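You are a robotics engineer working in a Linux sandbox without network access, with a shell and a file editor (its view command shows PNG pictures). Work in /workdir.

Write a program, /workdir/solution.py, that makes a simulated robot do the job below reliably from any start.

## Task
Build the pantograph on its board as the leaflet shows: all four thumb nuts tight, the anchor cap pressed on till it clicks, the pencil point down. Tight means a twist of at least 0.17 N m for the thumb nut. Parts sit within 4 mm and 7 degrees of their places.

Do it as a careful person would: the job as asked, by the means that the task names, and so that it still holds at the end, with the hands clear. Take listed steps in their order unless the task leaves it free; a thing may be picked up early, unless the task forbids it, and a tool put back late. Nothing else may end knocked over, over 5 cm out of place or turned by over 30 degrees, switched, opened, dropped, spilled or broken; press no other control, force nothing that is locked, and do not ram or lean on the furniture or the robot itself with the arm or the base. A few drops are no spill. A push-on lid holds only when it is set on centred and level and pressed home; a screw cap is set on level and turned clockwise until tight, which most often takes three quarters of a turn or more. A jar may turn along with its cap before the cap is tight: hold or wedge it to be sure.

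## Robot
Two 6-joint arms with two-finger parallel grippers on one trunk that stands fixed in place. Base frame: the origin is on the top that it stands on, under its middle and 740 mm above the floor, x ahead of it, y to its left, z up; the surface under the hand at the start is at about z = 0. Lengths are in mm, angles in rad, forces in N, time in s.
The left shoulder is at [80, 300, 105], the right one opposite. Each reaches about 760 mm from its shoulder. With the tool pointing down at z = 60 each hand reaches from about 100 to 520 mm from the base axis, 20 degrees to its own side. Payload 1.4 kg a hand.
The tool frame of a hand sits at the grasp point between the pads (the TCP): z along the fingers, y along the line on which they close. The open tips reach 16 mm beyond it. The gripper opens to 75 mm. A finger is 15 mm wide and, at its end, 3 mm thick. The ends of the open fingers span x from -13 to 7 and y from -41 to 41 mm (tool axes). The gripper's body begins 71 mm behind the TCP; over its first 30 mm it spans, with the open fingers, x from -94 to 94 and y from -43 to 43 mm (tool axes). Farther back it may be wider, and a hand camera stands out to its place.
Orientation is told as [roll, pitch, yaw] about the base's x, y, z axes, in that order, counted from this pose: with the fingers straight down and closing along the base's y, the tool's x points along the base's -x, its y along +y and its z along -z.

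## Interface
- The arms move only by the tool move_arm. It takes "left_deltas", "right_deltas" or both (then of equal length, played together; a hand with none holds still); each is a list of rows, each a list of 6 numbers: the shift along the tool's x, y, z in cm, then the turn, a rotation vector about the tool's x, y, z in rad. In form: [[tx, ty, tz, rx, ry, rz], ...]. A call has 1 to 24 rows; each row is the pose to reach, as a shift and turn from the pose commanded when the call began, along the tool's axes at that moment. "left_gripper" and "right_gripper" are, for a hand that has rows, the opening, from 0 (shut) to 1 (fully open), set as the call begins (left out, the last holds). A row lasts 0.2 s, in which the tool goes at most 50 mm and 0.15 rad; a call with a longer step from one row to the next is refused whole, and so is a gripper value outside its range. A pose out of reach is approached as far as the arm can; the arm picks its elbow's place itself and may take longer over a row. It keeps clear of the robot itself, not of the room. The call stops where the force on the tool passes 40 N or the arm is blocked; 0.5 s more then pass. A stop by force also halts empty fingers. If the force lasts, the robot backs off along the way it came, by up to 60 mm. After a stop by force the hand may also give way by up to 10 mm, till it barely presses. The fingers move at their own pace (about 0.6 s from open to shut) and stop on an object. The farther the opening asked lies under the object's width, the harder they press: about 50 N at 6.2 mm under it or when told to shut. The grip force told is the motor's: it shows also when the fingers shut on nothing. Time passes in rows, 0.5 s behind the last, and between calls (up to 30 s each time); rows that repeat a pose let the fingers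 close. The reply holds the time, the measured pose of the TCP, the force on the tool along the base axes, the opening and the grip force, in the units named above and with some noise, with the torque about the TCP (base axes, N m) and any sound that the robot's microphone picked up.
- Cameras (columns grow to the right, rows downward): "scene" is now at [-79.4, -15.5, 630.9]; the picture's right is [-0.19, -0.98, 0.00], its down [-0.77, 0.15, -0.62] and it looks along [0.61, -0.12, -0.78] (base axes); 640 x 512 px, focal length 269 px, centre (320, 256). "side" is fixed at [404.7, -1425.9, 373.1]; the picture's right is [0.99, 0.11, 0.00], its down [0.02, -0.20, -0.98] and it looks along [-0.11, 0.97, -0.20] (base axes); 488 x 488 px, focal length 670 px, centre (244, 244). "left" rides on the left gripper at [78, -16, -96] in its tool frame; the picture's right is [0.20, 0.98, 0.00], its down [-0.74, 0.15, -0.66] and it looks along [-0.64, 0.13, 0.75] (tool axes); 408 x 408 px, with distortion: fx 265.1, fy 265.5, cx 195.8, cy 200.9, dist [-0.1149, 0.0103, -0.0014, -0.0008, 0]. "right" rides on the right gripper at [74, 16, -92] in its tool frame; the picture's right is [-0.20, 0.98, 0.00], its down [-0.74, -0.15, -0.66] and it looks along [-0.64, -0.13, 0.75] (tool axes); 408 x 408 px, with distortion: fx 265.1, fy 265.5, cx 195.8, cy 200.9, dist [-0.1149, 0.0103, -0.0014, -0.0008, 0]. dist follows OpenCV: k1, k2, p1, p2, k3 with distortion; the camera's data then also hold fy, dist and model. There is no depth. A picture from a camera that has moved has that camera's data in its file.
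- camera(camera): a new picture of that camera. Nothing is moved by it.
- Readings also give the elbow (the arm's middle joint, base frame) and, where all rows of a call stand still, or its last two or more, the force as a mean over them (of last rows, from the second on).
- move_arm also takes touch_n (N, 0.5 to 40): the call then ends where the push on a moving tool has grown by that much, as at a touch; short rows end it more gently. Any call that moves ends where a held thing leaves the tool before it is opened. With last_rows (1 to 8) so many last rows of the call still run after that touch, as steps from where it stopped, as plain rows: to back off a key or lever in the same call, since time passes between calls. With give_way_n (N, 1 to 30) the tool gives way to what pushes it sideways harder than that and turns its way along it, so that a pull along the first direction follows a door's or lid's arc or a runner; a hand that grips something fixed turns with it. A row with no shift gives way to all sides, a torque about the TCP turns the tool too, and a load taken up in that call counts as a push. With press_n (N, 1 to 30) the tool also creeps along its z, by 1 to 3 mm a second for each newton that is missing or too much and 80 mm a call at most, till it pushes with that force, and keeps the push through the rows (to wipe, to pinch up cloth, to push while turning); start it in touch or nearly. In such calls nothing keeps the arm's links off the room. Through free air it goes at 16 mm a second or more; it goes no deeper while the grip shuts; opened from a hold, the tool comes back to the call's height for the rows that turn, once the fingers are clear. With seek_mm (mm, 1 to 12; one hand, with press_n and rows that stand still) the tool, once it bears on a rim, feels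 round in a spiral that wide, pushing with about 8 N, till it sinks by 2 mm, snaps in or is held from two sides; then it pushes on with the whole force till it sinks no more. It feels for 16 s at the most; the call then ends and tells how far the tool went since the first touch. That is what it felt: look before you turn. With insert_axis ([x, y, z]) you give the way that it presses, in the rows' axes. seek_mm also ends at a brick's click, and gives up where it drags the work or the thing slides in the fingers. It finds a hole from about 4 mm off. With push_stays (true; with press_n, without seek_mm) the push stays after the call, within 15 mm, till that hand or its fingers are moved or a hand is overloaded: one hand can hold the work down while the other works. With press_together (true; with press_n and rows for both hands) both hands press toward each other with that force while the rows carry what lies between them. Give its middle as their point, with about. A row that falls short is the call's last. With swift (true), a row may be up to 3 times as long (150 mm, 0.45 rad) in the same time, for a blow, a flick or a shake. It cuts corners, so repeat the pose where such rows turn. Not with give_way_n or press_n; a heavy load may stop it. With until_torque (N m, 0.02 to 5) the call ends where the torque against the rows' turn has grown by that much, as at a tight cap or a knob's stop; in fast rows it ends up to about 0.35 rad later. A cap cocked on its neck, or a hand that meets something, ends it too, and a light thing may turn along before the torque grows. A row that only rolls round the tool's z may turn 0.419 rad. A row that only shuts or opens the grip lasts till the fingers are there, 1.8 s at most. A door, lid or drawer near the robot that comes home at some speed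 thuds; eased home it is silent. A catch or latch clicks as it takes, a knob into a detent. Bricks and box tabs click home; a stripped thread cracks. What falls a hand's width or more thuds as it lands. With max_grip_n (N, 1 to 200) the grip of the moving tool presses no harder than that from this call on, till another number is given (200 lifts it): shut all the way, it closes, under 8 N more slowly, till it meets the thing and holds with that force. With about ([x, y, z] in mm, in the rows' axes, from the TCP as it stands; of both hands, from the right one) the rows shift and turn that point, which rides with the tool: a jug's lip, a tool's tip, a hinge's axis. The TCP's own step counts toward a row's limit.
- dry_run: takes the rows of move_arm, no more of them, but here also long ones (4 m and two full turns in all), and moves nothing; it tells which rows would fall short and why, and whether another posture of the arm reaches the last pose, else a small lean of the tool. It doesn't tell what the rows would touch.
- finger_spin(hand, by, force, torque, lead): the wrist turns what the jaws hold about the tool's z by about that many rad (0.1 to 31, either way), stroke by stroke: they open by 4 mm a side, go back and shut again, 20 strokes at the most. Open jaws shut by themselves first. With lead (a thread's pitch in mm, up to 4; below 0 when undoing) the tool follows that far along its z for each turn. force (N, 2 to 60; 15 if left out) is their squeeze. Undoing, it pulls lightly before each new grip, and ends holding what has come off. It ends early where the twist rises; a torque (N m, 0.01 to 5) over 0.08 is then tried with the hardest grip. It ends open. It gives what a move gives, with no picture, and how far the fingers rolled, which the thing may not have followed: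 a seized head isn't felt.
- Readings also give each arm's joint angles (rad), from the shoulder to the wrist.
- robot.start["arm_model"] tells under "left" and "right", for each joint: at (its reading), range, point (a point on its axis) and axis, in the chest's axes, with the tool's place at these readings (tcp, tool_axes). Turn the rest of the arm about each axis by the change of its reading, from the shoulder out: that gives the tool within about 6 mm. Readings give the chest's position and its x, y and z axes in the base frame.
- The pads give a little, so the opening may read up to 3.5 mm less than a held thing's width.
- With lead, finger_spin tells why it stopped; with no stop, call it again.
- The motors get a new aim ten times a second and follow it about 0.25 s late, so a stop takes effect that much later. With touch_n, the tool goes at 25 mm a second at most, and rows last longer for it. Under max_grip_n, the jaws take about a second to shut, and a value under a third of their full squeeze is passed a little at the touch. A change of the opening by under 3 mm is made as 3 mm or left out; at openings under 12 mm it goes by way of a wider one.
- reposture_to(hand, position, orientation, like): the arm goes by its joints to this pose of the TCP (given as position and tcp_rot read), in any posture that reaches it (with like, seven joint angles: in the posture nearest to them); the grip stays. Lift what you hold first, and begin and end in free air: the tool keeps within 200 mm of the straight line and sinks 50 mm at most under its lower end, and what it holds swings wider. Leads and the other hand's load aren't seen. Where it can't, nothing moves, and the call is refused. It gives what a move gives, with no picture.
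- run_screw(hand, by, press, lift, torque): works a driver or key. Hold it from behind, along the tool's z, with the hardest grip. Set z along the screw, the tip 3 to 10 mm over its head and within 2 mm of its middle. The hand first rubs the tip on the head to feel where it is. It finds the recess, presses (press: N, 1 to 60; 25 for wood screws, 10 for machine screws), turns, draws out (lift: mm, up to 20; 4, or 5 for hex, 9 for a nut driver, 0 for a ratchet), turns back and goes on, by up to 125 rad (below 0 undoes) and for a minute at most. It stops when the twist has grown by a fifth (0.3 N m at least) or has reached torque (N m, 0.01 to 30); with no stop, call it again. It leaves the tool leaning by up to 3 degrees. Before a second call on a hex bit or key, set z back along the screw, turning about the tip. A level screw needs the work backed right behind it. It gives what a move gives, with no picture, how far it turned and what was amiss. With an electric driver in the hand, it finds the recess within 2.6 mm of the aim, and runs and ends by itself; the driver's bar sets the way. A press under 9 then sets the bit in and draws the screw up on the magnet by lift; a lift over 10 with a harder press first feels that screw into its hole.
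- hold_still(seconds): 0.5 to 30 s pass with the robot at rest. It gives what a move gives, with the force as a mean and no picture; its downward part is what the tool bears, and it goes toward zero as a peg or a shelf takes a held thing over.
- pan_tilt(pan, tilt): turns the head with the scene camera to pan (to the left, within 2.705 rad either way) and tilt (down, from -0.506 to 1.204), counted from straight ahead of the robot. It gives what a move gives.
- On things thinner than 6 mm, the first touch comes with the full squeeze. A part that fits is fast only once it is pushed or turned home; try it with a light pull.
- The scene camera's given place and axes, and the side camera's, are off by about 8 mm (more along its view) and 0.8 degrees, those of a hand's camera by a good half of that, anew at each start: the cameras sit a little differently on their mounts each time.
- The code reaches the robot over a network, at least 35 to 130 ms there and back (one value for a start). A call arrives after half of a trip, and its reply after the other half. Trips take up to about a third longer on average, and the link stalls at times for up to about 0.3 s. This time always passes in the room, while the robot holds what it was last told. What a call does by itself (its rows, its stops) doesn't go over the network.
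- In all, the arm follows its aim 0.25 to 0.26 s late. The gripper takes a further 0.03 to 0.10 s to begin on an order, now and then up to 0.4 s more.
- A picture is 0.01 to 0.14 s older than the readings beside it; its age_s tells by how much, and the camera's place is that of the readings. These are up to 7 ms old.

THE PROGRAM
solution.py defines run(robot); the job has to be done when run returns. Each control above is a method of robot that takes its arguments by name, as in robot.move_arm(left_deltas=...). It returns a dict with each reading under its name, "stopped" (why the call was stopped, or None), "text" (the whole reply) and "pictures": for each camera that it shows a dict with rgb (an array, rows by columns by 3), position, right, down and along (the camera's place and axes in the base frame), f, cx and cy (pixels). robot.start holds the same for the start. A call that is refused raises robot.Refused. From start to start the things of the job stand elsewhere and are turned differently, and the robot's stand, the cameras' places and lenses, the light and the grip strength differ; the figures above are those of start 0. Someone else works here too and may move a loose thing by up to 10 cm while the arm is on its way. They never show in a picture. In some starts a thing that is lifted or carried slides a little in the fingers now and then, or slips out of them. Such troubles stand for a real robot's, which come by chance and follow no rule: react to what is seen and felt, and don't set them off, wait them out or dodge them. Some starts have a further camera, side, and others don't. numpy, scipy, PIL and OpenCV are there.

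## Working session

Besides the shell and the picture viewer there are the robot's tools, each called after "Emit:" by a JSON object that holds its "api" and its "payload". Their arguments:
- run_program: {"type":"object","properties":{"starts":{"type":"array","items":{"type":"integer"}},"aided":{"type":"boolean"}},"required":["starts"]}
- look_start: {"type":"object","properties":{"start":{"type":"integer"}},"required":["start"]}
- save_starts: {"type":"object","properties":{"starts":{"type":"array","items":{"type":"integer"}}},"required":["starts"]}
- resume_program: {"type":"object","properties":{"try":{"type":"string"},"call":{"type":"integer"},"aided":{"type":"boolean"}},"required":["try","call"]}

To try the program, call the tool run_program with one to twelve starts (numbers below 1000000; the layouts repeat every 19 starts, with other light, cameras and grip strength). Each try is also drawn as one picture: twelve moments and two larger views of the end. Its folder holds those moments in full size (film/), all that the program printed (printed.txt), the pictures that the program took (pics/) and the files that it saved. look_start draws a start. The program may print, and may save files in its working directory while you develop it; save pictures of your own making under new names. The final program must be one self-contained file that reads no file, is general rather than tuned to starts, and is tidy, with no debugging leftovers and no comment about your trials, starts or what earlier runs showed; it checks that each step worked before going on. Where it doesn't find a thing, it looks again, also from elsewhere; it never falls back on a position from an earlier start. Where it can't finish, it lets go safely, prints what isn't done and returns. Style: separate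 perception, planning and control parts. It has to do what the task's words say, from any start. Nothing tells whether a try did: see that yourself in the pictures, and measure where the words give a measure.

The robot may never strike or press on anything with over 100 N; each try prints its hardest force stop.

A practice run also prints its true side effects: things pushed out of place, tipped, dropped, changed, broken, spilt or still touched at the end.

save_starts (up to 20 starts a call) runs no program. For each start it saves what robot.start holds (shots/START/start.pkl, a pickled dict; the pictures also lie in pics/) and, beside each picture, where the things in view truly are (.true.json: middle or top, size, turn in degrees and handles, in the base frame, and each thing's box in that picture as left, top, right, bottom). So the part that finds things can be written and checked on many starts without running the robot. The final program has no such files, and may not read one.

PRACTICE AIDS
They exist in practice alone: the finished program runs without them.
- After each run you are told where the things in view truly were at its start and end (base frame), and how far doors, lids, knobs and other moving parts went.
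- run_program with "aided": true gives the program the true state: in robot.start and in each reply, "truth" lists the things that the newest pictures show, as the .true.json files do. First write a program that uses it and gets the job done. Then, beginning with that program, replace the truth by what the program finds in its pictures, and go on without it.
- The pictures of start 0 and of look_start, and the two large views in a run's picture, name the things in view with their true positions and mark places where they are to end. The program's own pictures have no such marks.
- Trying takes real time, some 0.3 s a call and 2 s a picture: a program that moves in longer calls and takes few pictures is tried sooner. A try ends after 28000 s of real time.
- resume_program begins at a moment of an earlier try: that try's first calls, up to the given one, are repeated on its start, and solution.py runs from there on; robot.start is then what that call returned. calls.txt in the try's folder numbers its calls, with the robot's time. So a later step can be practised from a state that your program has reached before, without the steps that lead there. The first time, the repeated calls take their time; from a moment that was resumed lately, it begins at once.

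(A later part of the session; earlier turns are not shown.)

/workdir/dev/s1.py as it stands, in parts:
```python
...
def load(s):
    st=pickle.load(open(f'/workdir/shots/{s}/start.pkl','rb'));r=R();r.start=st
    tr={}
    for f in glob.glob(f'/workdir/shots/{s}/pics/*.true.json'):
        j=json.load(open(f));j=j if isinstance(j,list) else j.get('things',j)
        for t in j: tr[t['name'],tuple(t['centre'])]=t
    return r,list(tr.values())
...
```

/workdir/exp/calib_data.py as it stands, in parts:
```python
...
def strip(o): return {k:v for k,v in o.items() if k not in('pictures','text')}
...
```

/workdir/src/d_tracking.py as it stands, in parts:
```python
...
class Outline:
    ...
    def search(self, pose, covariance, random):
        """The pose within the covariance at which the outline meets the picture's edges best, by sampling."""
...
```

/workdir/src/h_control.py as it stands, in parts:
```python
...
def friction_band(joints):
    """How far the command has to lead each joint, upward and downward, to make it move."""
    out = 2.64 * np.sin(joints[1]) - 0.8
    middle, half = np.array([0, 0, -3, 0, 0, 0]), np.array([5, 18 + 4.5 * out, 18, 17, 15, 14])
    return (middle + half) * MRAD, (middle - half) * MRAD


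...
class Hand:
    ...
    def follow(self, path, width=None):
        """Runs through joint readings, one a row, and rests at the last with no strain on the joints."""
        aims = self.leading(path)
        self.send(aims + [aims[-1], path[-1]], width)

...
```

View /workdir/tmp/s.png

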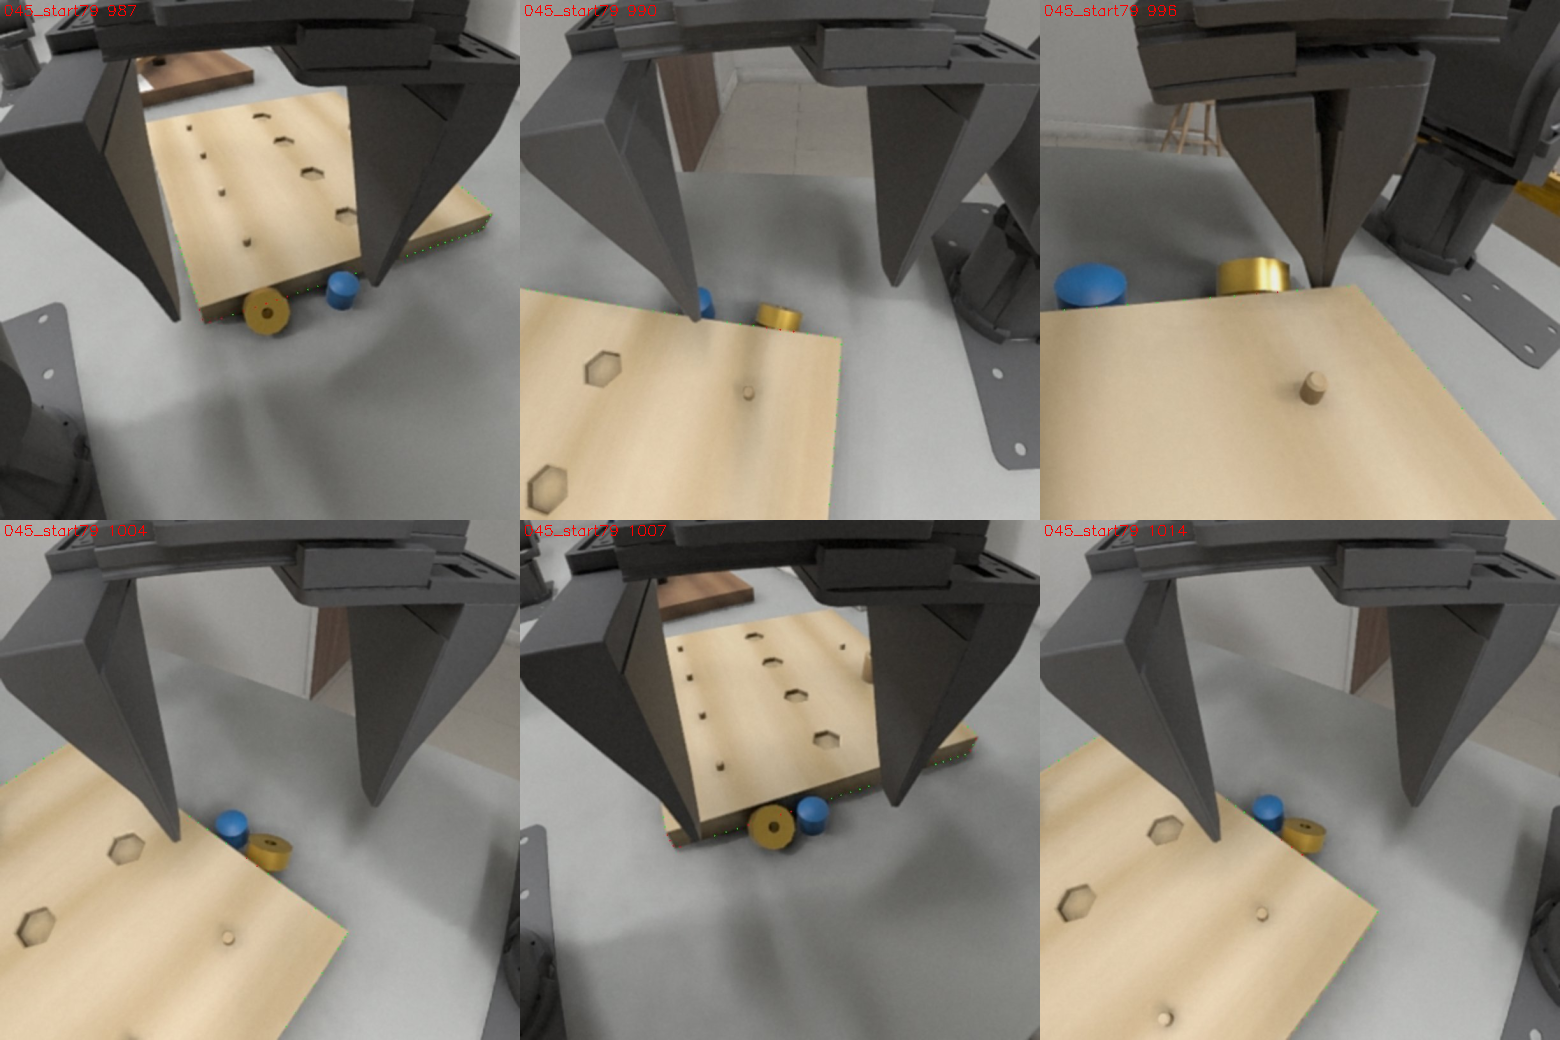

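```bash
cd /workdir/dev; for s in 256 90 88 217 96 110 97; do echo "== $s"; grep -h "PUSH\|SETBACK\|SHORT\|MOVED\|ADOPTED thumb" ../runs/045_start$s/log.txt | sed 's/  */ /g' | cut -c1-215; done
```

```text
== 256
 556.1 c337 ADOPTED thumb nut true-est [-0.6 0.3] low 18.0/18.0 tilt 0/0
 603.5 c363 ADOPTED thumb nut true-est [0.6 1.1] low 0.0/-0.0 tilt 0/0
1007.4 c551 ADOPTED thumb nut true-est [2. 0.2] low -6.0/0.3 tilt 53/52
1007.4 c551 PUSH thumb nut cost 5.3 right width 12.0 from [ 241.33 -288.23 12.64] tip [-8.31 22.6 6.32] z [ 0. 0. -1.] by [ 20.29 -87.68 0. ]
1050.6 c569 ADOPTED thumb nut true-est [0.2 0.7] low 0.0/-0.0 tilt 0/0
1094.0 c593 ADOPTED thumb nut true-est [ 0.6 -0.3] low 0.0/0.0 tilt 0/0
1513.2 c793 ADOPTED thumb nut true-est [0.8 0.3] low 18.0/18.0 tilt 0/0
1902.8 c970 ADOPTED thumb nut true-est [-1.7 0.7] low -6.0/-1.3 tilt 53/55
1902.8 c970 PUSH thumb nut cost 6.4 right width 0 from [ 366.93 -311.97 11.22] tip [23.77 -3.81 6. ] z [ 0. 0. -1.] by [-29.98 1.02 0. ]
1937.1 c984 ADOPTED thumb nut true-est [0.3 0.8] low 0.0/0.0 tilt 0/0
1966.3 c1002 SHORT ["right hand out of reach, approached as far as the arm can: row 1 (row 1: the arm can't take that pose from this posture; short by 0.0 mm and 0.07 rad)"] [ 0.02 0.12 0.52 -0.7 -0.33 -1.57]
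1966.3 c1002 SETBACK the right arm has fallen short
1981.8 c1009 ADOPTED thumb nut true-est [0.1 0.9] low 0.0/0.0 tilt 0/0
2010.2 c1027 SETBACK the grip has missed
2024.9 c1033 ADOPTED thumb nut true-est [-0.8 0.1] low 0.0/0.0 tilt 0/0
== 90
 213.2 c107 MOVED bar board [ 6.02 -3.59 1.79 4.74 -5.68 4.04]
 223.2 c111 MOVED pantograph board [ 5.33 -0.42 -0.56 3.48 1.85 -2.78]
 646.3 c377 ADOPTED thumb nut true-est [0.5 0. ] low 18.0/18.0 tilt 0/0
1040.4 c564 ADOPTED thumb nut true-est [ 0.1 -0.7] low 18.0/18.0 tilt 0/0
1493.4 c790 ADOPTED thumb nut true-est [2.1 0.1] low -6.0/-0.1 tilt 53/53
1493.4 c790 PUSH thumb nut cost 14.0 right width 12.0 from [ 198.72 -397.9 12.23] tip [21.52 6.94 20.57] z [ 0. 0. -1.] by [-28.55 -9.2 0. ]
1525.2 c803 ADOPTED thumb nut true-est [ 0.3 -0.5] low -5.0/-0.0 tilt 90/90
1525.2 c803 PUSH thumb nut cost 10.7 right width 12.0 from [ 185.35 -397.32 12.09] tip [-10.9 -21.27 6. ] z [ 0. 0. -1.] by [13.68 26.7 0. ]
1553.3 c816 ADOPTED thumb nut true-est [1. 1.3] low -5.0/-0.0 tilt 90/90
1553.3 c816 PUSH thumb nut cost 17.1 right width 12.0 from [ 188.25 -377.13 12.09] tip [ -5.01 -23.3 6. ] z [ 0. 0. -1.] by [ 6.31 29.33 0. ]
1588.8 c830 ADOPTED thumb nut true-est [1.7 1.5] low -5.0/-0.0 tilt 90/90
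1588.8 c830 PUSH thumb nut cost 16.2 right width 12.0 from [ 183.89 -358.32 12.1 ] tip [-1.26 25.21 6. ] z [-0.37 0.17 -0.91] by [ 2. -39.95 0. ]
1624.6 c847 ADOPTED thumb nut true-est [0.6 0.9] low -5.0/-0.0 tilt 90/90
1624.6 c847 PUSH thumb nut cost 18.1 right width 12.0 from [ 191.22 -389.2 12.09] tip [ 1.08 -21.72 6. ] z [-0.17 0.12 -0.98] by [ -7.97 159.8 0. ]
1670.7 c870 ADOPTED thumb nut true-est [ 1. -0.5] low 0.0/-0.0 tilt 0/0
1670.7 c870 PUSH thumb nut cost 25.8 right width 0 from [ 183.18 -234.34 9.5 ] tip [ 7.49 -22.66 10. ] z [-0.18 -0.1 -0.98] by [-21.7 33.6 0. ]
1719.6 c891 ADOPTED thumb nut true-est [0.4 0.2] low 0.0/-0.0 tilt 0/0
1719.6 c891 PUSH thumb nut cost 9.5 left width 0 from [ 175.8 -212.98 9.5 ] tip [ 8.16 -25.33 6. ] z [ 0.09 -0.4 -0.91] by [-36.79 114.22 0. ]
1802.6 c929 ADOPTED thumb nut true-est [ 1.3 -0.5] low 0.0/0.0 tilt 0/0
2212.8 c1132 SHORT ["right hand out of reach, approached as far as the arm can: row 10 (row 10: the arm would meet the robot's body; short by 4.0 mm and 0.122 rad)"] [ 0.63 -0.44 0.77 -0.35 0.03 -0.35]
2212.8 c1132 SETBACK the right arm has fallen short
2233.4 c1140 ADOPTED thumb nut true-est [ 1.6 -0.1] low -5.0/-0.0 tilt 90/90
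2233.4 c1140 PUSH thumb nut cost 10.5 left width 0 from [ 190.38 -199.68 12.09] tip [ 2.78 -28.21 6. ] z [ 0.1 -0.39 -0.91] by [-33.73 104.7 0. ]
2323.2 c1182 ADOPTED thumb nut true-est [ 2.7 -1.3] low -5.0/-0.0 tilt 90/90
2323.2 c1182 PUSH thumb nut cost 6.2 right width 12.0 from [ 186.79 -158.46 12.09] tip [21.65 1.08 6. ] z [ 0. 0. -1.] by [-29.96 -1.5 0. ]
2372.4 c1201 ADOPTED thumb nut true-est [ 1.4 -0.4] low -5.0/-0.0 tilt 90/90
2464.6 c1236 ADOPTED thumb nut true-est [-0.5 -0.9] low 0.0/0.0 tilt 0/0
== 88
 74.0 c25 MOVED pivot board [ -3.43 5.57 -2.49 -10.17 6.85 26.44]
 83.5 c28 SETBACK the black pivot is no longer where it was
 667.3 c394 ADOPTED thumb nut true-est [0.8 0.5] low 18.0/18.0 tilt 0/0
1080.6 c602 ADOPTED thumb nut true-est [ 0.3 -0.1] low 18.0/18.0 tilt 0/0
1496.0 c818 ADOPTED thumb nut true-est [-0. -0.9] low -5.0/-0.0 tilt 90/90
1496.0 c818 PUSH thumb nut cost 9.8 right width 0 from [ 228.71 -299.22 12.1 ] tip [ -4.39 -22.95 6. ] z [ 0. 0. -1.] by [ 2.4 39.93 0. ]
1532.6 c837 ADOPTED thumb nut true-est [ 0.6 -1. ] low -5.0/-0.0 tilt 90/90
1532.6 c837 PUSH thumb nut cost 10.0 right width 0 from [ 231.21 -265.13 12.1 ] tip [ -1.09 -24.62 6. ] z [ 0. 0. -1.] by [-26.03 127.37 0. ]
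1588.5 c863 ADOPTED thumb nut true-est [ 0.4 -1.9] low -5.0/0.0 tilt 90/90
1588.5 c863 PUSH thumb nut cost 10.0 right width 0 from [ 235.96 -249.08 12.1 ] tip [-20.88 -4.26 6. ] z [ 0. 0. -1.] by [29.39 6. 0. ]
1624.5 c880 ADOPTED thumb nut true-est [-1.9 -2.7] low -5.0/0.0 tilt 90/90
1624.5 c880 PUSH thumb nut cost 10.6 right width 12.0 from [ 248.23 -247.5 12.1 ] tip [23.06 -1.41 6. ] z [-0.39 -0.11 -0.91] by [-29.94 1.83 0. ]
1633.2 c883 MOVED pivot board [ 1.3 1.3 -0.77 -1.49 1.39 -12.63]
1671.9 c899 MOVED pivot board [11.9 4.39 -0.07 -0.13 -0.09 -1.01]
1671.9 c899 ADOPTED thumb nut true-est [ 2.9 -9. ] low -5.0/-9.1 tilt 90/131
1671.9 c899 PUSH thumb nut cost 13.7 right width 0 from [ 234.16 -255.95 3.03] tip [-22. -4.19 6. ] z [ 0. 0. -1.] by [78.59 14.95 0. ]
1676.0 c901 MOVED pivot board [-10.58 -1.33 0.1 0.31 -0.01 -13.82]
1715.3 c921 ADOPTED thumb nut true-est [ 2.3 -2.6] low -5.0/0.0 tilt 90/90
1715.3 c921 PUSH thumb nut cost 7.3 right width 0 from [ 299.86 -239.62 12.1 ] tip [-17.96 1.39 6. ] z [ 0. 0. -1.] by [69.79 -5.42 0. ]
1756.4 c942 ADOPTED thumb nut true-est [ 0.6 -0.4] low -5.0/-0.0 tilt 90/90
1756.4 c942 PUSH thumb nut cost 6.2 right width 0 from [ 355.05 -244.42 12.09] tip [-15.24 4.17 6. ] z [ 0. 0. -1.] by [69.8 -5.3 0. ]
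1795.2 c962 ADOPTED thumb nut true-est [-0.6 0.5] low 0.0/-0.0 tilt 0/0
2208.3 c1171 ADOPTED thumb nut true-est [-0.6 -0.2] low -6.0/0.4 tilt 54/53
2262.7 c1199 ADOPTED thumb nut true-est [ 2.9 -3.4] low 0.0/-0.0 tilt 0/0
== 217
 565.5 c351 ADOPTED thumb nut true-est [-0.2 0.2] low 18.0/18.0 tilt 0/0
 979.3 c544 ADOPTED thumb nut true-est [0.1 0.2] low 18.0/18.0 tilt 0/0
1021.6 c567 ADOPTED thumb nut true-est [ 0.7 -1.1] low 0.0/-0.0 tilt 0/0
1491.5 c803 ADOPTED thumb nut true-est [0.1 0. ] low 0.0/-0.0 tilt 180/180
1564.6 c835 ADOPTED thumb nut true-est [ 1.1 -1.3] low -5.0/-0.0 tilt 90/90
1634.8 c865 ADOPTED thumb nut true-est [ 1.1 -2.1] low 0.0/-0.0 tilt 0/0
2077.2 c1079 ADOPTED thumb nut true-est [-0.8 1.4] low -6.0/-0.1 tilt 38/38
== 96
 680.2 c379 ADOPTED thumb nut true-est [ 0.1 -0.1] low 18.0/18.0 tilt 0/0
 742.6 c409 SETBACK the thumb nut is not in its place
 756.0 c415 ADOPTED thumb nut true-est [-1.6 1.2] low 32.0/36.0 tilt 105/108
 799.5 c439 ADOPTED thumb nut true-est [-0.4 -0.8] low -5.0/-0.0 tilt 90/90
 876.4 c472 ADOPTED thumb nut true-est [-0.5 0.3] low 0.0/-0.0 tilt 0/0
1285.4 c659 ADOPTED thumb nut true-est [0.1 0.1] low 18.0/18.0 tilt 0/0
1763.0 c901 ADOPTED thumb nut true-est [0.2 0.2] low 18.0/18.0 tilt 0/0
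2162.3 c1093 ADOPTED thumb nut true-est [0.3 0.2] low -5.0/-0.0 tilt 90/90
2216.7 c1121 ADOPTED thumb nut true-est [ 1. -0.7] low 0.0/-0.0 tilt 0/0
== 110
 142.8 c58 MOVED black pivot [ 3.55 6.22 0.09 -3.49 -2.63 -7.41]
 212.4 c95 MOVED pivot board [ -2.31 5.94 7.58 4.66 -10.01 -4.4 ]
 236.3 c114 MOVED pivot board [ 5.05 -2.53 0.57 0.65 -0.8 1.13]
 657.1 c384 ADOPTED thumb nut true-est [-0.3 0.7] low 18.0/18.0 tilt 0/0
 700.3 c407 ADOPTED thumb nut true-est [0.1 1. ] low 0.0/-0.0 tilt 0/0
1112.5 c601 ADOPTED thumb nut true-est [ 0.5 -1.4] low 18.0/18.0 tilt 0/0
1158.9 c625 ADOPTED thumb nut true-est [0.9 1.5] low 0.0/0.0 tilt 0/0
1598.9 c837 ADOPTED thumb nut true-est [ 0.8 -0.5] low 18.0/18.0 tilt 0/0
2034.1 c1046 ADOPTED thumb nut true-est [ 0.2 -0.8] low 0.0/-0.0 tilt 0/0
2079.8 c1071 ADOPTED thumb nut true-est [0.1 2.2] low 0.0/0.0 tilt 0/0
2119.7 c1089 MOVED thumb nut [-0.95 -0.3 -7.93 -3.25 16.44 0. ]
== 97
 606.9 c358 ADOPTED thumb nut true-est [ 0.6 -1.7] low 18.0/18.0 tilt 0/0
1015.1 c551 ADOPTED thumb nut true-est [ 0.3 -1.1] low 18.0/18.0 tilt 0/0
1417.7 c755 ADOPTED thumb nut true-est [0.2 0.1] low 18.0/18.0 tilt 0/0
1823.6 c957 ADOPTED thumb nut true-est [ 0.3 -0.2] low -5.0/-0.0 tilt 90/90
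1874.9 c983 ADOPTED thumb nut true-est [ 1.9 -1.5] low 0.0/-0.0 tilt 0/0
2348.4 c1212 MOVED pivot board [ 3.73 -0.42 0.3 0.56 -0.87 2.05]
2449.2 c1266 MOVED pivot board [-5.25 -0.17 0.04 0.11 0.27 -2.83]
```

```bash
cd /workdir/dev; ./lg 045_96 680 760 'zzz' 200 | sed 's/plain_long_bar[^;]*;//; s/short_bar[^;]*;//g; s/socket_bar[^;]*;//'
```

```text
 680.2 c379 look 379 r: pivot_board 51 q0.98 d0.6/2
 680.2 c379 guesses 12 False 1.00 S0 z18 [((0.98), 0.88), ((0.98), 0.92)] | 0.95 u1 z18 [((0.98), 0.9), ((0.98), 0.92)] | 0.94 u0 z18 [((0.98), 0.9), ((0.98), 0.92)] | 0.94 u0 z18 [((0.98), 0.9), ((0.
 680.2 c379 ADOPTED thumb nut true-est [ 0.1 -0.1] low 18.0/18.0 tilt 0/0
 680.2 c379 PLAN thumb nut cost 7.5 take 1.4 direct 7.5 right final grip [-4.88 0. 20.26] lean -24 q [ 0.02 -0.34 0.9 -0.97 -0.01 0. ] [ 1.03 0.78 -0.61 -0.53 0.25 0.62]
 687.9 c381 look 381 r: thumb_nut 52 q0.98 d0.1/0; pivot_board 60 q0.96 d1.2/4
 687.9 c381 drift 0.1
 690.4 c383 look 383 r: thumb_nut 52 q0.85 d0.2/2; pivot_board 53 q0.97 d0.8/2; thumb_nut 50 q0.86 d0.3/3
 690.4 c383 drift 0.0
 693.0 c385 look 385 r: pivot_board 45 q0.97 d0.3/1; thumb_nut 49 q0.79 d0.2/2
 693.0 c386 look 386 r: pivot_board 43 q0.96 d0.1/0; thumb_nut 49 q0.79 d0.1/2
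 693.0 c386 before grip true-est [ 0.1 -0.1] low 18.0/18.0 tilt 0/0
 695.7 c388 gripped 23.6 56.1
 695.7 c388 in hand [ 1.06 0.62 0.25 -0.65 0.86 1.16]
 698.0 c390 look 390 r: pivot_board 53 q0.96 d0.5/2; thumb_nut 33 q0.85 d0.7/5
 698.0 c390 grip check [-0.13 0. 0. 2.66 1.83 -6.12] true-est [ 0.4 -0.5] low 37.0/36.4 tilt 1/0
 702.8 c392 look 392 r: board 58 q0.98 d0.6/2;    thumb_nut 32 q0.88 d0.9/1
 702.8 c392 grip check [-0.06 0.01 0.05 0.21 3.43 -0.45] true-est [ 0.1 -0.6] low 77.0/76.5 tilt 1/0
 705.8 c394 look 394 r: board 55 q0.98 d0.4/0; bar_board 60 q0.94 d1.3/2;   short_bar 49 q0.82 d0.2/2
 705.8 c394 offset [-2.23 -1.32 7.72 7.34 12.46 0. ] true-est [ 0.2 -0.5] low 53.0/52.6 tilt 1/1
 707.5 c395 sunk 1.5
 707.5 c396 look 396 r: board 54 q0.98 d0.9/2; bar_board 60 q0.95 d0.2/0;   short_bar 49 q0.84 d0.2/3
 707.5 c396 offset [-1.92 -1.16 7.4 6.03 12.77 0. ] true-est [ 0.4 -0.8] low 53.0/52.2 tilt 1/1
 712.1 c397 twist 75 of 75 0.14 False T [0.06, 0.01, 0.08] F [-3.3, -8.7, -2.0] 23.6
 716.3 c401 look 401 r: board 57 q0.97 d0.4/2; bar_board 22 q0.96 d0.1/0;     !thumb_nut 5
 716.3 c401 SEATED thumb nut [ 0.01 0.01 6. 0. 0. -0. ] true-est [ 11.7 -12.5] low 32.0/50.9 tilt 105/0
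 716.3 c401 CHECKPOINT 401 cpu 90
 737.5 c407 look 407 l: board 111 q0.91 d0.2/0;   !thumb_nut 51 q0.25 d2.1/27
 742.6 c409 look 409 l: board 84 q0.99 d0.8/2; bar_board 25 q0.91 d0.4/0;     !thumb_nut 5
 742.6 c409 SETBACK the thumb nut is not in its place
 748.5 c413 look 413 l: board 77 q0.99 d1.0/3; bar_board 26 q0.95 d0.2/1;    short_bar 48 q0.88 d0.1/3
 748.5 c413 guesses 12 False 0.86 u113 z35 [((0.83), 0.89)] | 0.86 u114 z36 [((0.82), 0.9)] | 0.76 u133 z35 [((0.63), 0.89)] | 0.76 S90 z37 [((0.57), 0.83)]
 756.0 c415 look 415 l: board 109 q0.92 d0.4/1;  short_bar 31 q0.91 d0.4/1
 756.0 c415 guesses 12 False 0.87 u109 z36 [((0.83), 0.89), ((0.91), 0.85)] | 0.87 u110 z36 [((0.82), 0.9), ((0.91), 0.85)] | 0.72 S90 z37 [((0.49), 0.78), ((0.57), 0.79)] | 0.72 S90 z37 [((0.52), 0.7
 756.0 c415 ADOPTED thumb nut true-est [-1.6 1.2] low 32.0/36.0 tilt 105/108
 756.0 c415 PLAN thumb nut cost 23.6 take 2.7 direct inf left relay grip [-10.94 0. 4.06] lean -96 q [-0.6 0.5 -0.08 -0.25 -0.04 -0.19] [-1.32 0.15 0.47 -0.78 -0.02 -0.27]
```

```bash
cd /workdir/dev; ./lg 045_83 545 650 'zzz' 170 | sed 's/plain_long_bar[^;]*;//; s/short_bar[^;]*;//g; s/socket_bar[^;]*;//' | head -75
```

```text
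 549.2 c356 look 356 r: thumb_nut 51 q0.92 d0.2/0; pivot_board 31 q0.97 d0.4/1
 549.2 c356 drift 0.1
 551.3 c358 look 358 r: thumb_nut 52 q0.87 d0.2/0; pivot_board 29 q0.97 d0.1/0; thumb_nut 52 q0.83 d0.2/0
 551.3 c358 drift 0.2
 553.5 c360 look 360 r: pivot_board 27 q0.96 d0.2/1; thumb_nut 52 q0.74 d0.2/1
 553.5 c361 look 361 r: pivot_board 27 q0.93 d0.0/0; thumb_nut 52 q0.74 d0.1/1
 553.5 c361 before grip true-est [-0. 0.] low 18.0/18.0 tilt 0/0
 555.8 c363 gripped 23.7 53.2
 555.8 c363 in hand [ 0.6 0.08 0.55 -0.64 -1.33 3.16]
 557.8 c365 look 365 r: pivot_board 30 q0.90 d0.2/1; thumb_nut 30 q0.97 d0.8/5
 557.8 c365 grip check [ -0.19 -0.04 0.04 1.81 6.45 -17.71] true-est [-0.1 0.3] low 35.0/34.7 tilt 1/1
 569.0 c369 look 369 r: board 66 q0.94 d1.2/4; bar_board 65 q0.97 d0.5/1;    thumb_nut 
 569.0 c369 grip check [-0.27 -0.03 -0.01 -0.77 21.76 4.37] true-est [-0.6 0. ] low 68.0/69.0 tilt 4/2
 571.5 c371 look 371 r: board 61 q0.98 d0.8/1; bar_board 60 q0.95 d0.3/1;   short_bar 58 q0.76 d0.4/3
 571.5 c371 offset [ 1.16 1.41 8.2 21.34 3.68 0. ] true-est [-0.3 -0.1] low 52.0/52.9 tilt 3/1
 573.1 c372 line up [ 1.24 -0.91 -2.6 30.23 -23.89 0.54]
 574.4 c373 line up [0.64 0.08 3.29 0.02 3.8 0.05]
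 575.8 c375 look 375 r: board 60 q0.98 d0.3/1; bar_board 28 q0.93 d0.3/1;   !short_bar 53 q0.30 d0.3/3
 575.8 c375 offset [ 0.57 0.43 9.02 -3.71 -0.53 -0. ] true-est [-0.1 -0.2] low 53.0/53.8 tilt 2/0
 575.8 c375 line up [ 0.76 -0.01 3.48 -0.99 0.84 0.05]
 577.5 c377 look 377 r: board 60 q0.97 d0.3/1; bar_board 23 q0.84 d0.1/0;   !short_bar 55 q0.27 d0.4/2
 577.5 c377 offset [ 0.64 0.3 9.1 -2.06 0.13 0. ] true-est [-0.2 -0.3] low 54.0/53.9 tilt 2/0
 577.5 c377 line up [ 0.73 -0.1 3.4 0.72 -0.06 0.05]
 579.2 c379 look 379 r: board 59 q0.98 d0.2/1; bar_board 21 q0.87 d0.1/0;   !short_bar 54 q0.25 d0.3/2
 579.2 c379 offset [ 0.64 0.31 9.14 -0.42 -0.16 -0. ] true-est [-0.2 -0.3] low 54.0/54.0 tilt 2/0
 579.2 c379 line up [ 0.75 -0.07 3.36 1.83 -1.46 0.05]
 580.9 c381 look 381 r: board 57 q0.98 d0.3/1; bar_board 17 q0.94 d0.1/0;   !short_bar 53 q0.28 d0.5/4
 580.9 c381 offset [ 0.69 0.21 9.24 0.51 0.08 -0. ] true-est [-0.2 -0.4] low 54.0/54.1 tilt 2/0
 580.9 c381 line up [ 0.73 -0.15 3.26 2.89 -1.99 0.06]
 582.6 c383 look 383 r: board 57 q0.98 d0.2/0; bar_board 18 q0.95 d0.0/0;   !short_bar 51 q0.26 d0.5/3
 582.6 c383 offset [ 0.75 0.19 9.13 1.1 -1.21 -0. ] true-est [-0.2 -0.4] low 54.0/54.0 tilt 2/0
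 582.6 c383 line up [ 0.76 -0.2 3.37 2.34 -3.21 0.05]
 584.3 c385 look 385 r: board 57 q0.98 d0.2/1; bar_board 18 q0.95 d0.1/0;   !short_bar 52 q0.25 d0.5/3
 584.3 c385 offset [ 0.7 0.21 9.18 1.42 -0.57 -0. ] true-est [-0.2 -0.4] low 54.0/54.0 tilt 2/0
 584.3 c385 line up [ 0.74 -0.14 3.32 3.12 -2.96 0.06]
 586.0 c387 look 387 r: board 58 q0.98 d0.1/0; bar_board 17 q0.89 d0.0/0;   !short_bar 51 q0.24 d0.4/3
 586.0 c387 offset [ 0.75 0.2 9.18 1.69 -1.03 0. ] true-est [-0.2 -0.4] low 54.0/54.0 tilt 2/0
 586.0 c387 line up [ 0.78 -0.17 3.32 3.07 -3.48 0.06]
 587.7 c389 look 389 r: board 58 q0.98 d0.1/0; bar_board 18 q0.95 d0.0/0;   !short_bar 51 q0.28 d0.5/2
 587.7 c389 offset [ 0.68 0.2 9.26 1.84 -1.32 -0. ] true-est [-0.2 -0.4] low 54.0/54.1 tilt 2/0
 587.7 c389 line up [ 0.73 -0.12 3.24 3.19 -3.92 0.06]
 589.1 c391 look 391 r: board 57 q0.98 d0.2/0; bar_board 18 q0.90 d0.0/0;   !short_bar 50 q0.32 d0.6/2
 589.1 c391 offset [ 0.76 0.16 9.19 1.9 -1.6 0. ] true-est [-0.2 -0.5] low 54.0/54.0 tilt 2/0
 589.1 c391 line up [ 0.77 -0.19 3.31 2.96 -4.07 0.06]
 590.5 c393 look 393 r: board 58 q0.98 d0.2/1; bar_board 18 q0.95 d0.1/0;   !short_bar 50 q0.26 d0.4/5
 590.5 c393 offset [ 0.74 0.33 9.12 0.94 -1.93 -0. ] true-est [-0.1 -0.3] low 54.0/54.0 tilt 2/0
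 590.5 c393 line up [ 0.84 -0.05 3.38 1.86 -3.69 0.05]
 592.2 c395 look 395 r: board 57 q0.98 d0.3/1; bar_board 18 q0.95 d0.0/0;   !short_bar 50 q0.26 d0.4/3
 592.2 c395 offset [ 0.66 0.29 9.26 1.27 -1.01 0. ] true-est [-0.2 -0.3] low 54.0/54.1 tilt 2/0
 592.2 c395 line up [ 0.77 -0.02 3.24 2.94 -3.32 0.06]
 593.8 c396 SETBACK the thumb nut could not be lined up
 600.7 c399 look 399 r: board 28 q0.78 d2.0/4; thumb_nut 30 q0.97 d1.3/14
 600.7 c399 grip check [-0.19 -0.02 -0.01 -1.02 15.43 6.47] true-est [-0.5 1.6] low 22.0/22.6 tilt 3/2
 604.4 c401 set down true-est [-0.3 0.9] low 0.0/-0.0 tilt 2/1
 611.2 c406 look 406 r: board 62 q0.93 d1.6/3
 611.2 c406 guesses 12 False 0.98 S0 z0 [((0.91), 0.93)] | 0.95 u1 z4 [((0.98), 0.92)] | 0.92 u1 z2 [((0.91), 0.93)] | 0.92 u1 z2 [((0.91), 0.93)]
 619.8 c408 look 408 r: board 51 q0.88 d2.8/6
 619.8 c408 guesses 12 False 0.98 S0 z-0 [((0.91), 0.93), ((0.94), 0.91)] | 0.94 u0 z0 [((0.98), 0.92), ((0.94), 0.91)] | 0.92 u0 z-0 [((0.91), 0.93), ((0.94), 0.91)] | 0
 619.8 c408 ADOPTED thumb nut true-est [0.1 1.4] low 0.0/0.0 tilt 0/0
 619.8 c408 PLAN thumb nut cost 3.1 take 1.4 direct 3.1 left final grip [ 0. 0. 19.] lean -0 q [-1.4 0.72 -0.32 -0.32 -0.01 -0.22] [-0.63 0.42 -0.01 -0.32 -0. 1.55]
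 638.1 c414 look 414 l: thumb_nut 52 q0.94 d0.2/0; board 39 q0.66 d1.3/3; board 97 q0.77 d1.2/3; board 97 q0.74 d2.2/2
 638.1 c414 drift 0.4
 640.3 c416 look 416 l: thumb_nut 52 q0.91 d0.8/1; board 33 q0.68 d0.2/1; board 69 q0.77 d0.0/0; board 69 q0.80 d0.6/7; thumb_nut 52 q0.87 d0.3/0
 641.7 c417 drift 0.4
 643.7 c419 look 419 l: board 22 q0.85 d0.8/2; thumb_nut 52 q0.70 d0.2/0; thumb_nut 52 q0.70 d0.2/0; thumb_nut 52 q0.70 d0.2/0
 645.1 c421 look 421 l: board 22 q0.72 d1.7/4; thumb_nut 49 q0.76 d0.8/1
 645.1 c421 before grip true-est [-0. 1.] low 0.0/-0.3 tilt 0/0
 647.4 c423 gripped 22.2 52.7
 647.4 c423 in hand [ 0.67 1.07 -0.32 0.85 -3.91 -3.39]
 649.4 c425 look 425 l: board 34 q0.70 d0.2/1; thumb_nut 30 q0.97 d0.5/14
 649.4 c425 grip check [-0.3 0. -0.13 0.44 13.12 -0.26] true-est [-0.1 0.8] low 14.0/14.3 tilt 1/1
```

```bash
cd /workdir/dev; cat p3.py; python p3.py 045_start96 702 708 v; python p3.py 045_start83 568 583 v
```

```text
exec(open('lib.py').read())
np.set_printoptions(precision=1)
run=sys.argv[1].replace('_','_start');t0,t1=map(float,sys.argv[2:4])
M=pickle.load(open(f'/workdir/runs/{run}/moves.pkl','rb'))
for t,h,q0,aim0,chunk,q1,F in M:
    if t0<=t<=t1:
        print('%.1f'%t,h,'q0',(q0*1e3).round(),'dq',((q1-q0)*1e3).round(),'F',F)
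        if len(sys.argv)>4: print(((chunk-q0)*1e3).round()[-8:])Traceback (most recent call last):
  File "/workdir/dev/p3.py", line 4, in <module>
    M=pickle.load(open(f'/workdir/runs/{run}/moves.pkl','rb'))
                  ~~~~^^^^^^^^^^^^^^^^^^^^^^^^^^^^^^^^^^^^^^^
FileNotFoundError: [Errno 2] No such file or directory: '/workdir/runs/045_startstart96/moves.pkl'
Traceback (most recent call last):
  File "/workdir/dev/p3.py", line 4, in <module>
    M=pickle.load(open(f'/workdir/runs/{run}/moves.pkl','rb'))
                  ~~~~^^^^^^^^^^^^^^^^^^^^^^^^^^^^^^^^^^^^^^^
FileNotFoundError: [Errno 2] No such file or directory: '/workdir/runs/045_startstart83/moves.pkl'
```

```bash
cd /workdir/dev; python p3.py 045_96 702 708 v; python p3.py 045_83 568 581 v
```

```text
702.8 right q0 [  21. -360.  829. -890.  -18.    4.] dq [ 1003.  1171. -1615.   502.   273.   619.] F [ 0.9  1.   0.9  0.   0.  -0. ]
[[  786.   921. -1260.   414.   234.   515.]
 [  853.   999. -1365.   446.   252.   556.]
 [  919.  1076. -1470.   479.   270.   597.]
 [  975.  1144. -1563.   500.   282.   624.]
 [ 1002.  1177. -1607.   509.   287.   636.]
 [ 1011.  1188. -1623.   511.   288.   639.]
 [ 1011.  1188. -1623.   511.   288.   639.]
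 [ 1006.  1166. -1602.   494.   273.   625.]]
705.8 right q0 [1024.  811. -786. -388.  255.  623.] dq [   1.  -22.  130. -100.    0.   -3.] F [2.3 3.6 0.7 0.  0.  0. ]
[[   7.  -35.   63.  -60.   -0.  -17.]
 [   8.  -39.   78.  -72.   -0.  -17.]
 [   8.  -43.   93.  -84.   -0.  -18.]
 [   9.  -46.  108.  -96.   -0.  -19.]
 [  10.  -49.  123. -109.   -0.  -20.]
 [  10.  -52.  134. -112.   -0.  -20.]
 [  10.  -52.  134. -112.   -0.  -20.]
 [   5.  -29.  119.  -95.   -0.   -6.]]
707.5 right q0 [1025.  788. -656. -487.  255.  620.] dq [ 1.  2.  3. -3. -3. -0.] F [-2.1 -4.1  0.8 -0.   0.1  0. ]
[[ 0. 34.  0.  0.  0.  0.]
 [ 0. 40.  0.  0.  0.  0.]
 [ 0. 40.  0.  0.  0.  0.]]
569.0 right q0 [ 507.  570. -544. -137.  111.  925.] dq [476.  84.  27. -64.  42. 440.] F [-2.2 -3.5 -2.   0.  -0.   0. ]
[[ 484.  106. -141.   62.   54.  455.]
 [ 484.  111.  -81.   -1.   55.  455.]
 [ 484.  106.  -36.  -40.   55.  455.]
 [ 483.   56.    7.  -66.   55.  434.]
 [ 484.   53.   27.  -78.   45.  429.]
 [ 483.   52.   34.  -80.   39.  431.]
 [ 483.   52.   34.  -80.   39.  431.]
 [ 480.   74.   19.  -63.   40.  440.]]
571.5 right q0 [ 983.  653. -517. -201.  152. 1365.] dq [ -5. -10.  79. -69.  22.   8.] F [ 1.5  3.  -0.2 -0.1 -0.  -0. ]
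[[ -4. -28.  33. -38.  21.   7.]
 [ -6. -33.  47. -51.  24.  13.]
 [ -7. -38.  61. -63.  27.  16.]
 [ -7. -43.  75. -76.  30.  16.]
 [ -8. -48.  89. -88.  34.  16.]
 [ -8. -51.  99. -92.  35.  17.]
 [ -8. -51.  99. -92.  35.  17.]
 [ -3. -30.  84. -75.  20.   3.]]
573.1 right q0 [ 978.  643. -439. -270.  174. 1373.] dq [  0.   1. -44.  34.   0.  -0.] F [ 1.9  2.   1.1  0.   0.  -0. ]
[[ -0.   1. -39.  41.  -0.   0.]
 [ -0.   1. -50.  45.  -0.   0.]
 [ -0.   1. -50.  45.  -0.   0.]
 [ -0.   1. -29.  28.  -0.   0.]]
574.4 right q0 [ 979.  644. -483. -235.  174. 1373.] dq [ -1. -31.  90. -76.  -5.   6.] F [ 1.4  2.5 -0.6 -0.   0.  -0. ]
[[ -7. -54.  74. -86. -17.  17.]
 [ -8. -73. 110. -98. -17.  17.]
 [ -8. -73. 110. -98. -17.  17.]
 [ -3. -52.  95. -81.  -2.   3.]]
575.8 right q0 [ 978.  612. -394. -311.  169. 1379.] dq [-0. -2.  4.  9.  5. 71.] F [ 0.2  0.7 -1.3  0.  -0.  -0.1]
[[  0. -26.   0.  28.   0.  73.]
 [  0. -29.   0.  30.   0.  83.]
 [  0. -29.   0.  30.   0.  83.]
 [  0.  -8.   0.  13.   0.  69.]]
577.5 right q0 [ 978.  610. -389. -302.  174. 1450.] dq [ 1. -0. -0.  9. -0. 52.] F [ 1.6  2.6  0.2 -0.  -0.  -0. ]
[[  0. -26.   0.  26. -15.  63.]
 [  0. -29.   0.  28. -17.  72.]
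 [  0. -29.   0.  28. -17.  72.]
 [  0.  -8.   0.  11.  -2.  58.]]
579.2 right q0 [ 979.  610. -390. -293.  174. 1502.] dq [ 1.  0.  0.  8.  1. 41.] F [-1.8 -0.8 -1.9  0.1  0.  -0.1]
[[  0. -26.   0.  24. -17.  52.]
 [  0. -29.   0.  26. -18.  59.]
 [  0. -29.   0.  26. -18.  59.]
 [  0.  -8.   0.   9.  -3.  45.]]
580.9 right q0 [ 980.  611. -390. -285.  175. 1542.] dq [ 1.  1. -2.  5. -0. 25.] F [ 2.1  3.1  0.8 -0.   0.  -0.1]
[[  0. -26.   0.  23. -18.  43.]
 [  0. -29.   0.  24. -18.  48.]
 [  0. -29.   0.  24. -18.  48.]
 [  0.  -8.   0.   7.  -3.  34.]]
```

```bash
cd /workdir/dev; cat > y7.py <<'EOF'
import glob,re,os,numpy as np
np.set_printoptions(precision=2,suppress=True,linewidth=200)
rows=[];first={}
for run in sorted(glob.glob('/workdir/runs/039_*')+glob.glob('/workdir/runs/04[15]_*')):
    L=[re.sub(r'\s+',' ',l).strip() for l in open(run+'/log.txt')];name=None
    for k,l in enumerate(L):
        if ' PLAN ' in l: name=l.split('PLAN ')[1].split(' cost')[0]
        if ' offset ' in l and 'grip check' in L[k-2]:
            first.setdefault(name,[]).append(np.array(re.search(r'\[(.*?)\]',l)[1].split(),float)[:3])
        if 'SEATED thumb' in l:
            o=[x for x in L[k-12:k] if ' offset ' in x]
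            if not o: continue
            v=np.array(re.search(r'\[(.*?)\]',o[-1])[1].split(),float);m=re.search(r'low ([\d.]+)/',o[-1]);ok=re.search(r'tilt (\d+)/',l)
            rows.append((np.hypot(*v[:2]),v[2],float(m[1]) if m else np.nan,int(ok[1]) if ok else -1))
r=np.array(rows);print(len(r));print('lat',np.percentile(r[:,0],[0,50,90,97,100]));print('z',np.percentile(r[:,1],[0,10,50,90,97,100]));print(np.unique(r[:,2],return_counts=True))
print(r[np.argsort(-r[:,1])[:10]]);print(r[np.argsort(-r[:,0])[:6]])
for n,v in first.items(): v=np.array(v);print(n,len(v),'z',np.percentile(v[:,2],[0,3,10,50,90,97,100]),'lat',np.percentile(np.hypot(*v[:,:2].T),[50,90,100]))
EOF
python y7.py
```

```text
132
lat [0.06 0.46 1.08 1.52 2.63]
z [4.97 5.49 6.08 6.76 7.04 7.4 ]
(array([50., 51., 53.]), array([ 11, 120,   1]))
[[  2.24   7.4   53.   105.  ]
 [  1.36   7.25  51.     0.  ]
 [  1.05   7.16  50.     0.  ]
 [  1.43   7.11  51.     0.  ]
 [  0.95   7.04  50.     0.  ]
 [  1.22   6.97  51.     0.  ]
 [  0.55   6.89  50.     0.  ]
 [  0.26   6.89  50.     0.  ]
 [  0.43   6.82  51.     0.  ]
 [  1.     6.81  51.     0.  ]]
[[  2.63   6.67  51.     0.  ]
 [  2.24   7.4   53.   105.  ]
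 [  1.67   6.49  51.     0.  ]
 [  1.56   6.02  51.     0.  ]
 [  1.52   6.67  51.     0.  ]
 [  1.5    5.44  51.     0.  ]]
black pivot 118 z [ 5.95  7.94  9.21 15.14 16.93 17.61 18.05] lat [1.77 3.01 7.21]
tracer pivot 36 z [ 8.3   8.79  9.34 14.67 16.7  17.33 17.89] lat [1.86 2.81 3.66]
plain long bar 35 z [26.29 26.39 28.1  30.03 31.31 32.02 33.27] lat [1.5  2.22 3.49]
short bar 69 z [19.24 20.78 21.74 24.19 31.77 32.29 35.  ] lat [1.6  2.43 3.28]
socket bar 34 z [16.28 18.57 20.84 22.62 23.61 23.92 25.74] lat [1.93 3.04 3.38]
thumb nut 147 z [ 5.49  6.5   7.73 12.99 15.23 15.77 17.06] lat [1.28 2.35 3.59]
anchor cap 32 z [ 9.57 10.29 14.62 15.87 16.7  16.92 17.33] lat [1.32 1.96 2.57]
pencil 32 z [41.21 41.25 41.54 44.02 46.2  46.62 46.78] lat [1.16 2.01 2.64]
```

```bash
cd /workdir/dev; cat > y8.py <<'EOF'
exec(open('lib.py').read())
# residuals at the end of follow() calls: the last row is the path's end, the one before holds the lead
D=[]
for ri,run in enumerate(sorted(glob.glob('/workdir/runs/045_*'))):
    for t,h,q0,aim0,chunk,q1,F in pickle.load(open(run+'/moves.pkl','rb')):
        if len(chunk)<4 or not np.allclose(chunk[-2],chunk[-3]) or np.allclose(chunk[-1],chunk[-2]): continue
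        goal=chunk[-1];lead=chunk[-2]-goal;up,down=friction_band(goal)
        way=np.where(np.abs(lead-up)<1e-4,1,np.where(np.abs(lead-down)<1e-4,-1,0))
        D.append((ri,h=='left',t,goal,way,(goal-q1)*1e3,np.abs(goal-q0)*1e3))
pickle.dump(D,open('/workdir/tmp/D.pkl','wb'))
ri,left,t,goal,way,res,size=map(np.array,zip(*D));print(len(D))
for j in range(6):
    for w in(1,-1):
        m=(way[:,j]==w)&(size[:,j]>8);r=res[m,j]*w;key=ri[m]*2+left[m]
        means={k:r[key==k].mean() for k in np.unique(key)};rest=r-np.array([means[k] for k in key])
        out=2.64*np.sin(goal[m,1])-0.8
        print(j,w,m.sum(),'short mean %.1f sd %.1f | per arm sd %.1f range %.1f..%.1f | within sd %.1f slope vs out %.1f'%(r.mean(),r.std(),np.std(list(means.values())),min(means.values()),max(means.values()),rest.std(),np.polyfit(out,rest,1)[0]))
EOF
python y8.py
```

```text
4229
0 1 922 short mean 3.7 sd 10.5 | per arm sd 1.3 range 1.4..7.6 | within sd 10.4 slope vs out 0.1
0 -1 632 short mean 3.6 sd 2.4 | per arm sd 1.0 range 1.5..4.7 | within sd 2.2 slope vs out 0.1
1 1 1426 short mean 0.3 sd 5.8 | per arm sd 1.9 range -4.1..4.9 | within sd 5.6 slope vs out 0.9
1 -1 1741 short mean 7.9 sd 4.9 | per arm sd 1.5 range 4.3..10.2 | within sd 4.6 slope vs out 2.7
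2 1 2351 short mean -1.0 sd 5.1 | per arm sd 1.7 range -5.0..3.6 | within sd 4.9 slope vs out -1.4
2 -1 1487 short mean -1.7 sd 7.6 | per arm sd 1.6 range -5.0..1.3 | within sd 7.4 slope vs out -1.2
3 1 1519 short mean -2.3 sd 5.4 | per arm sd 1.7 range -5.3..0.7 | within sd 5.1 slope vs out 0.2
3 -1 2246 short mean -1.9 sd 5.1 | per arm sd 2.0 range -6.7..2.6 | within sd 4.8 slope vs out -1.0
4 1 443 short mean -1.3 sd 4.2 | per arm sd 1.7 range -4.6..2.8 | within sd 3.8 slope vs out 1.6
4 -1 342 short mean -0.1 sd 6.5 | per arm sd 3.0 range -4.5..8.5 | within sd 5.6 slope vs out -0.3
5 1 1300 short mean 1.0 sd 11.3 | per arm sd 2.5 range -1.4..11.1 | within sd 11.0 slope vs out 0.3
5 -1 782 short mean 2.0 sd 3.3 | per arm sd 1.2 range -0.3..4.6 | within sd 3.0 slope vs out -0.0
```

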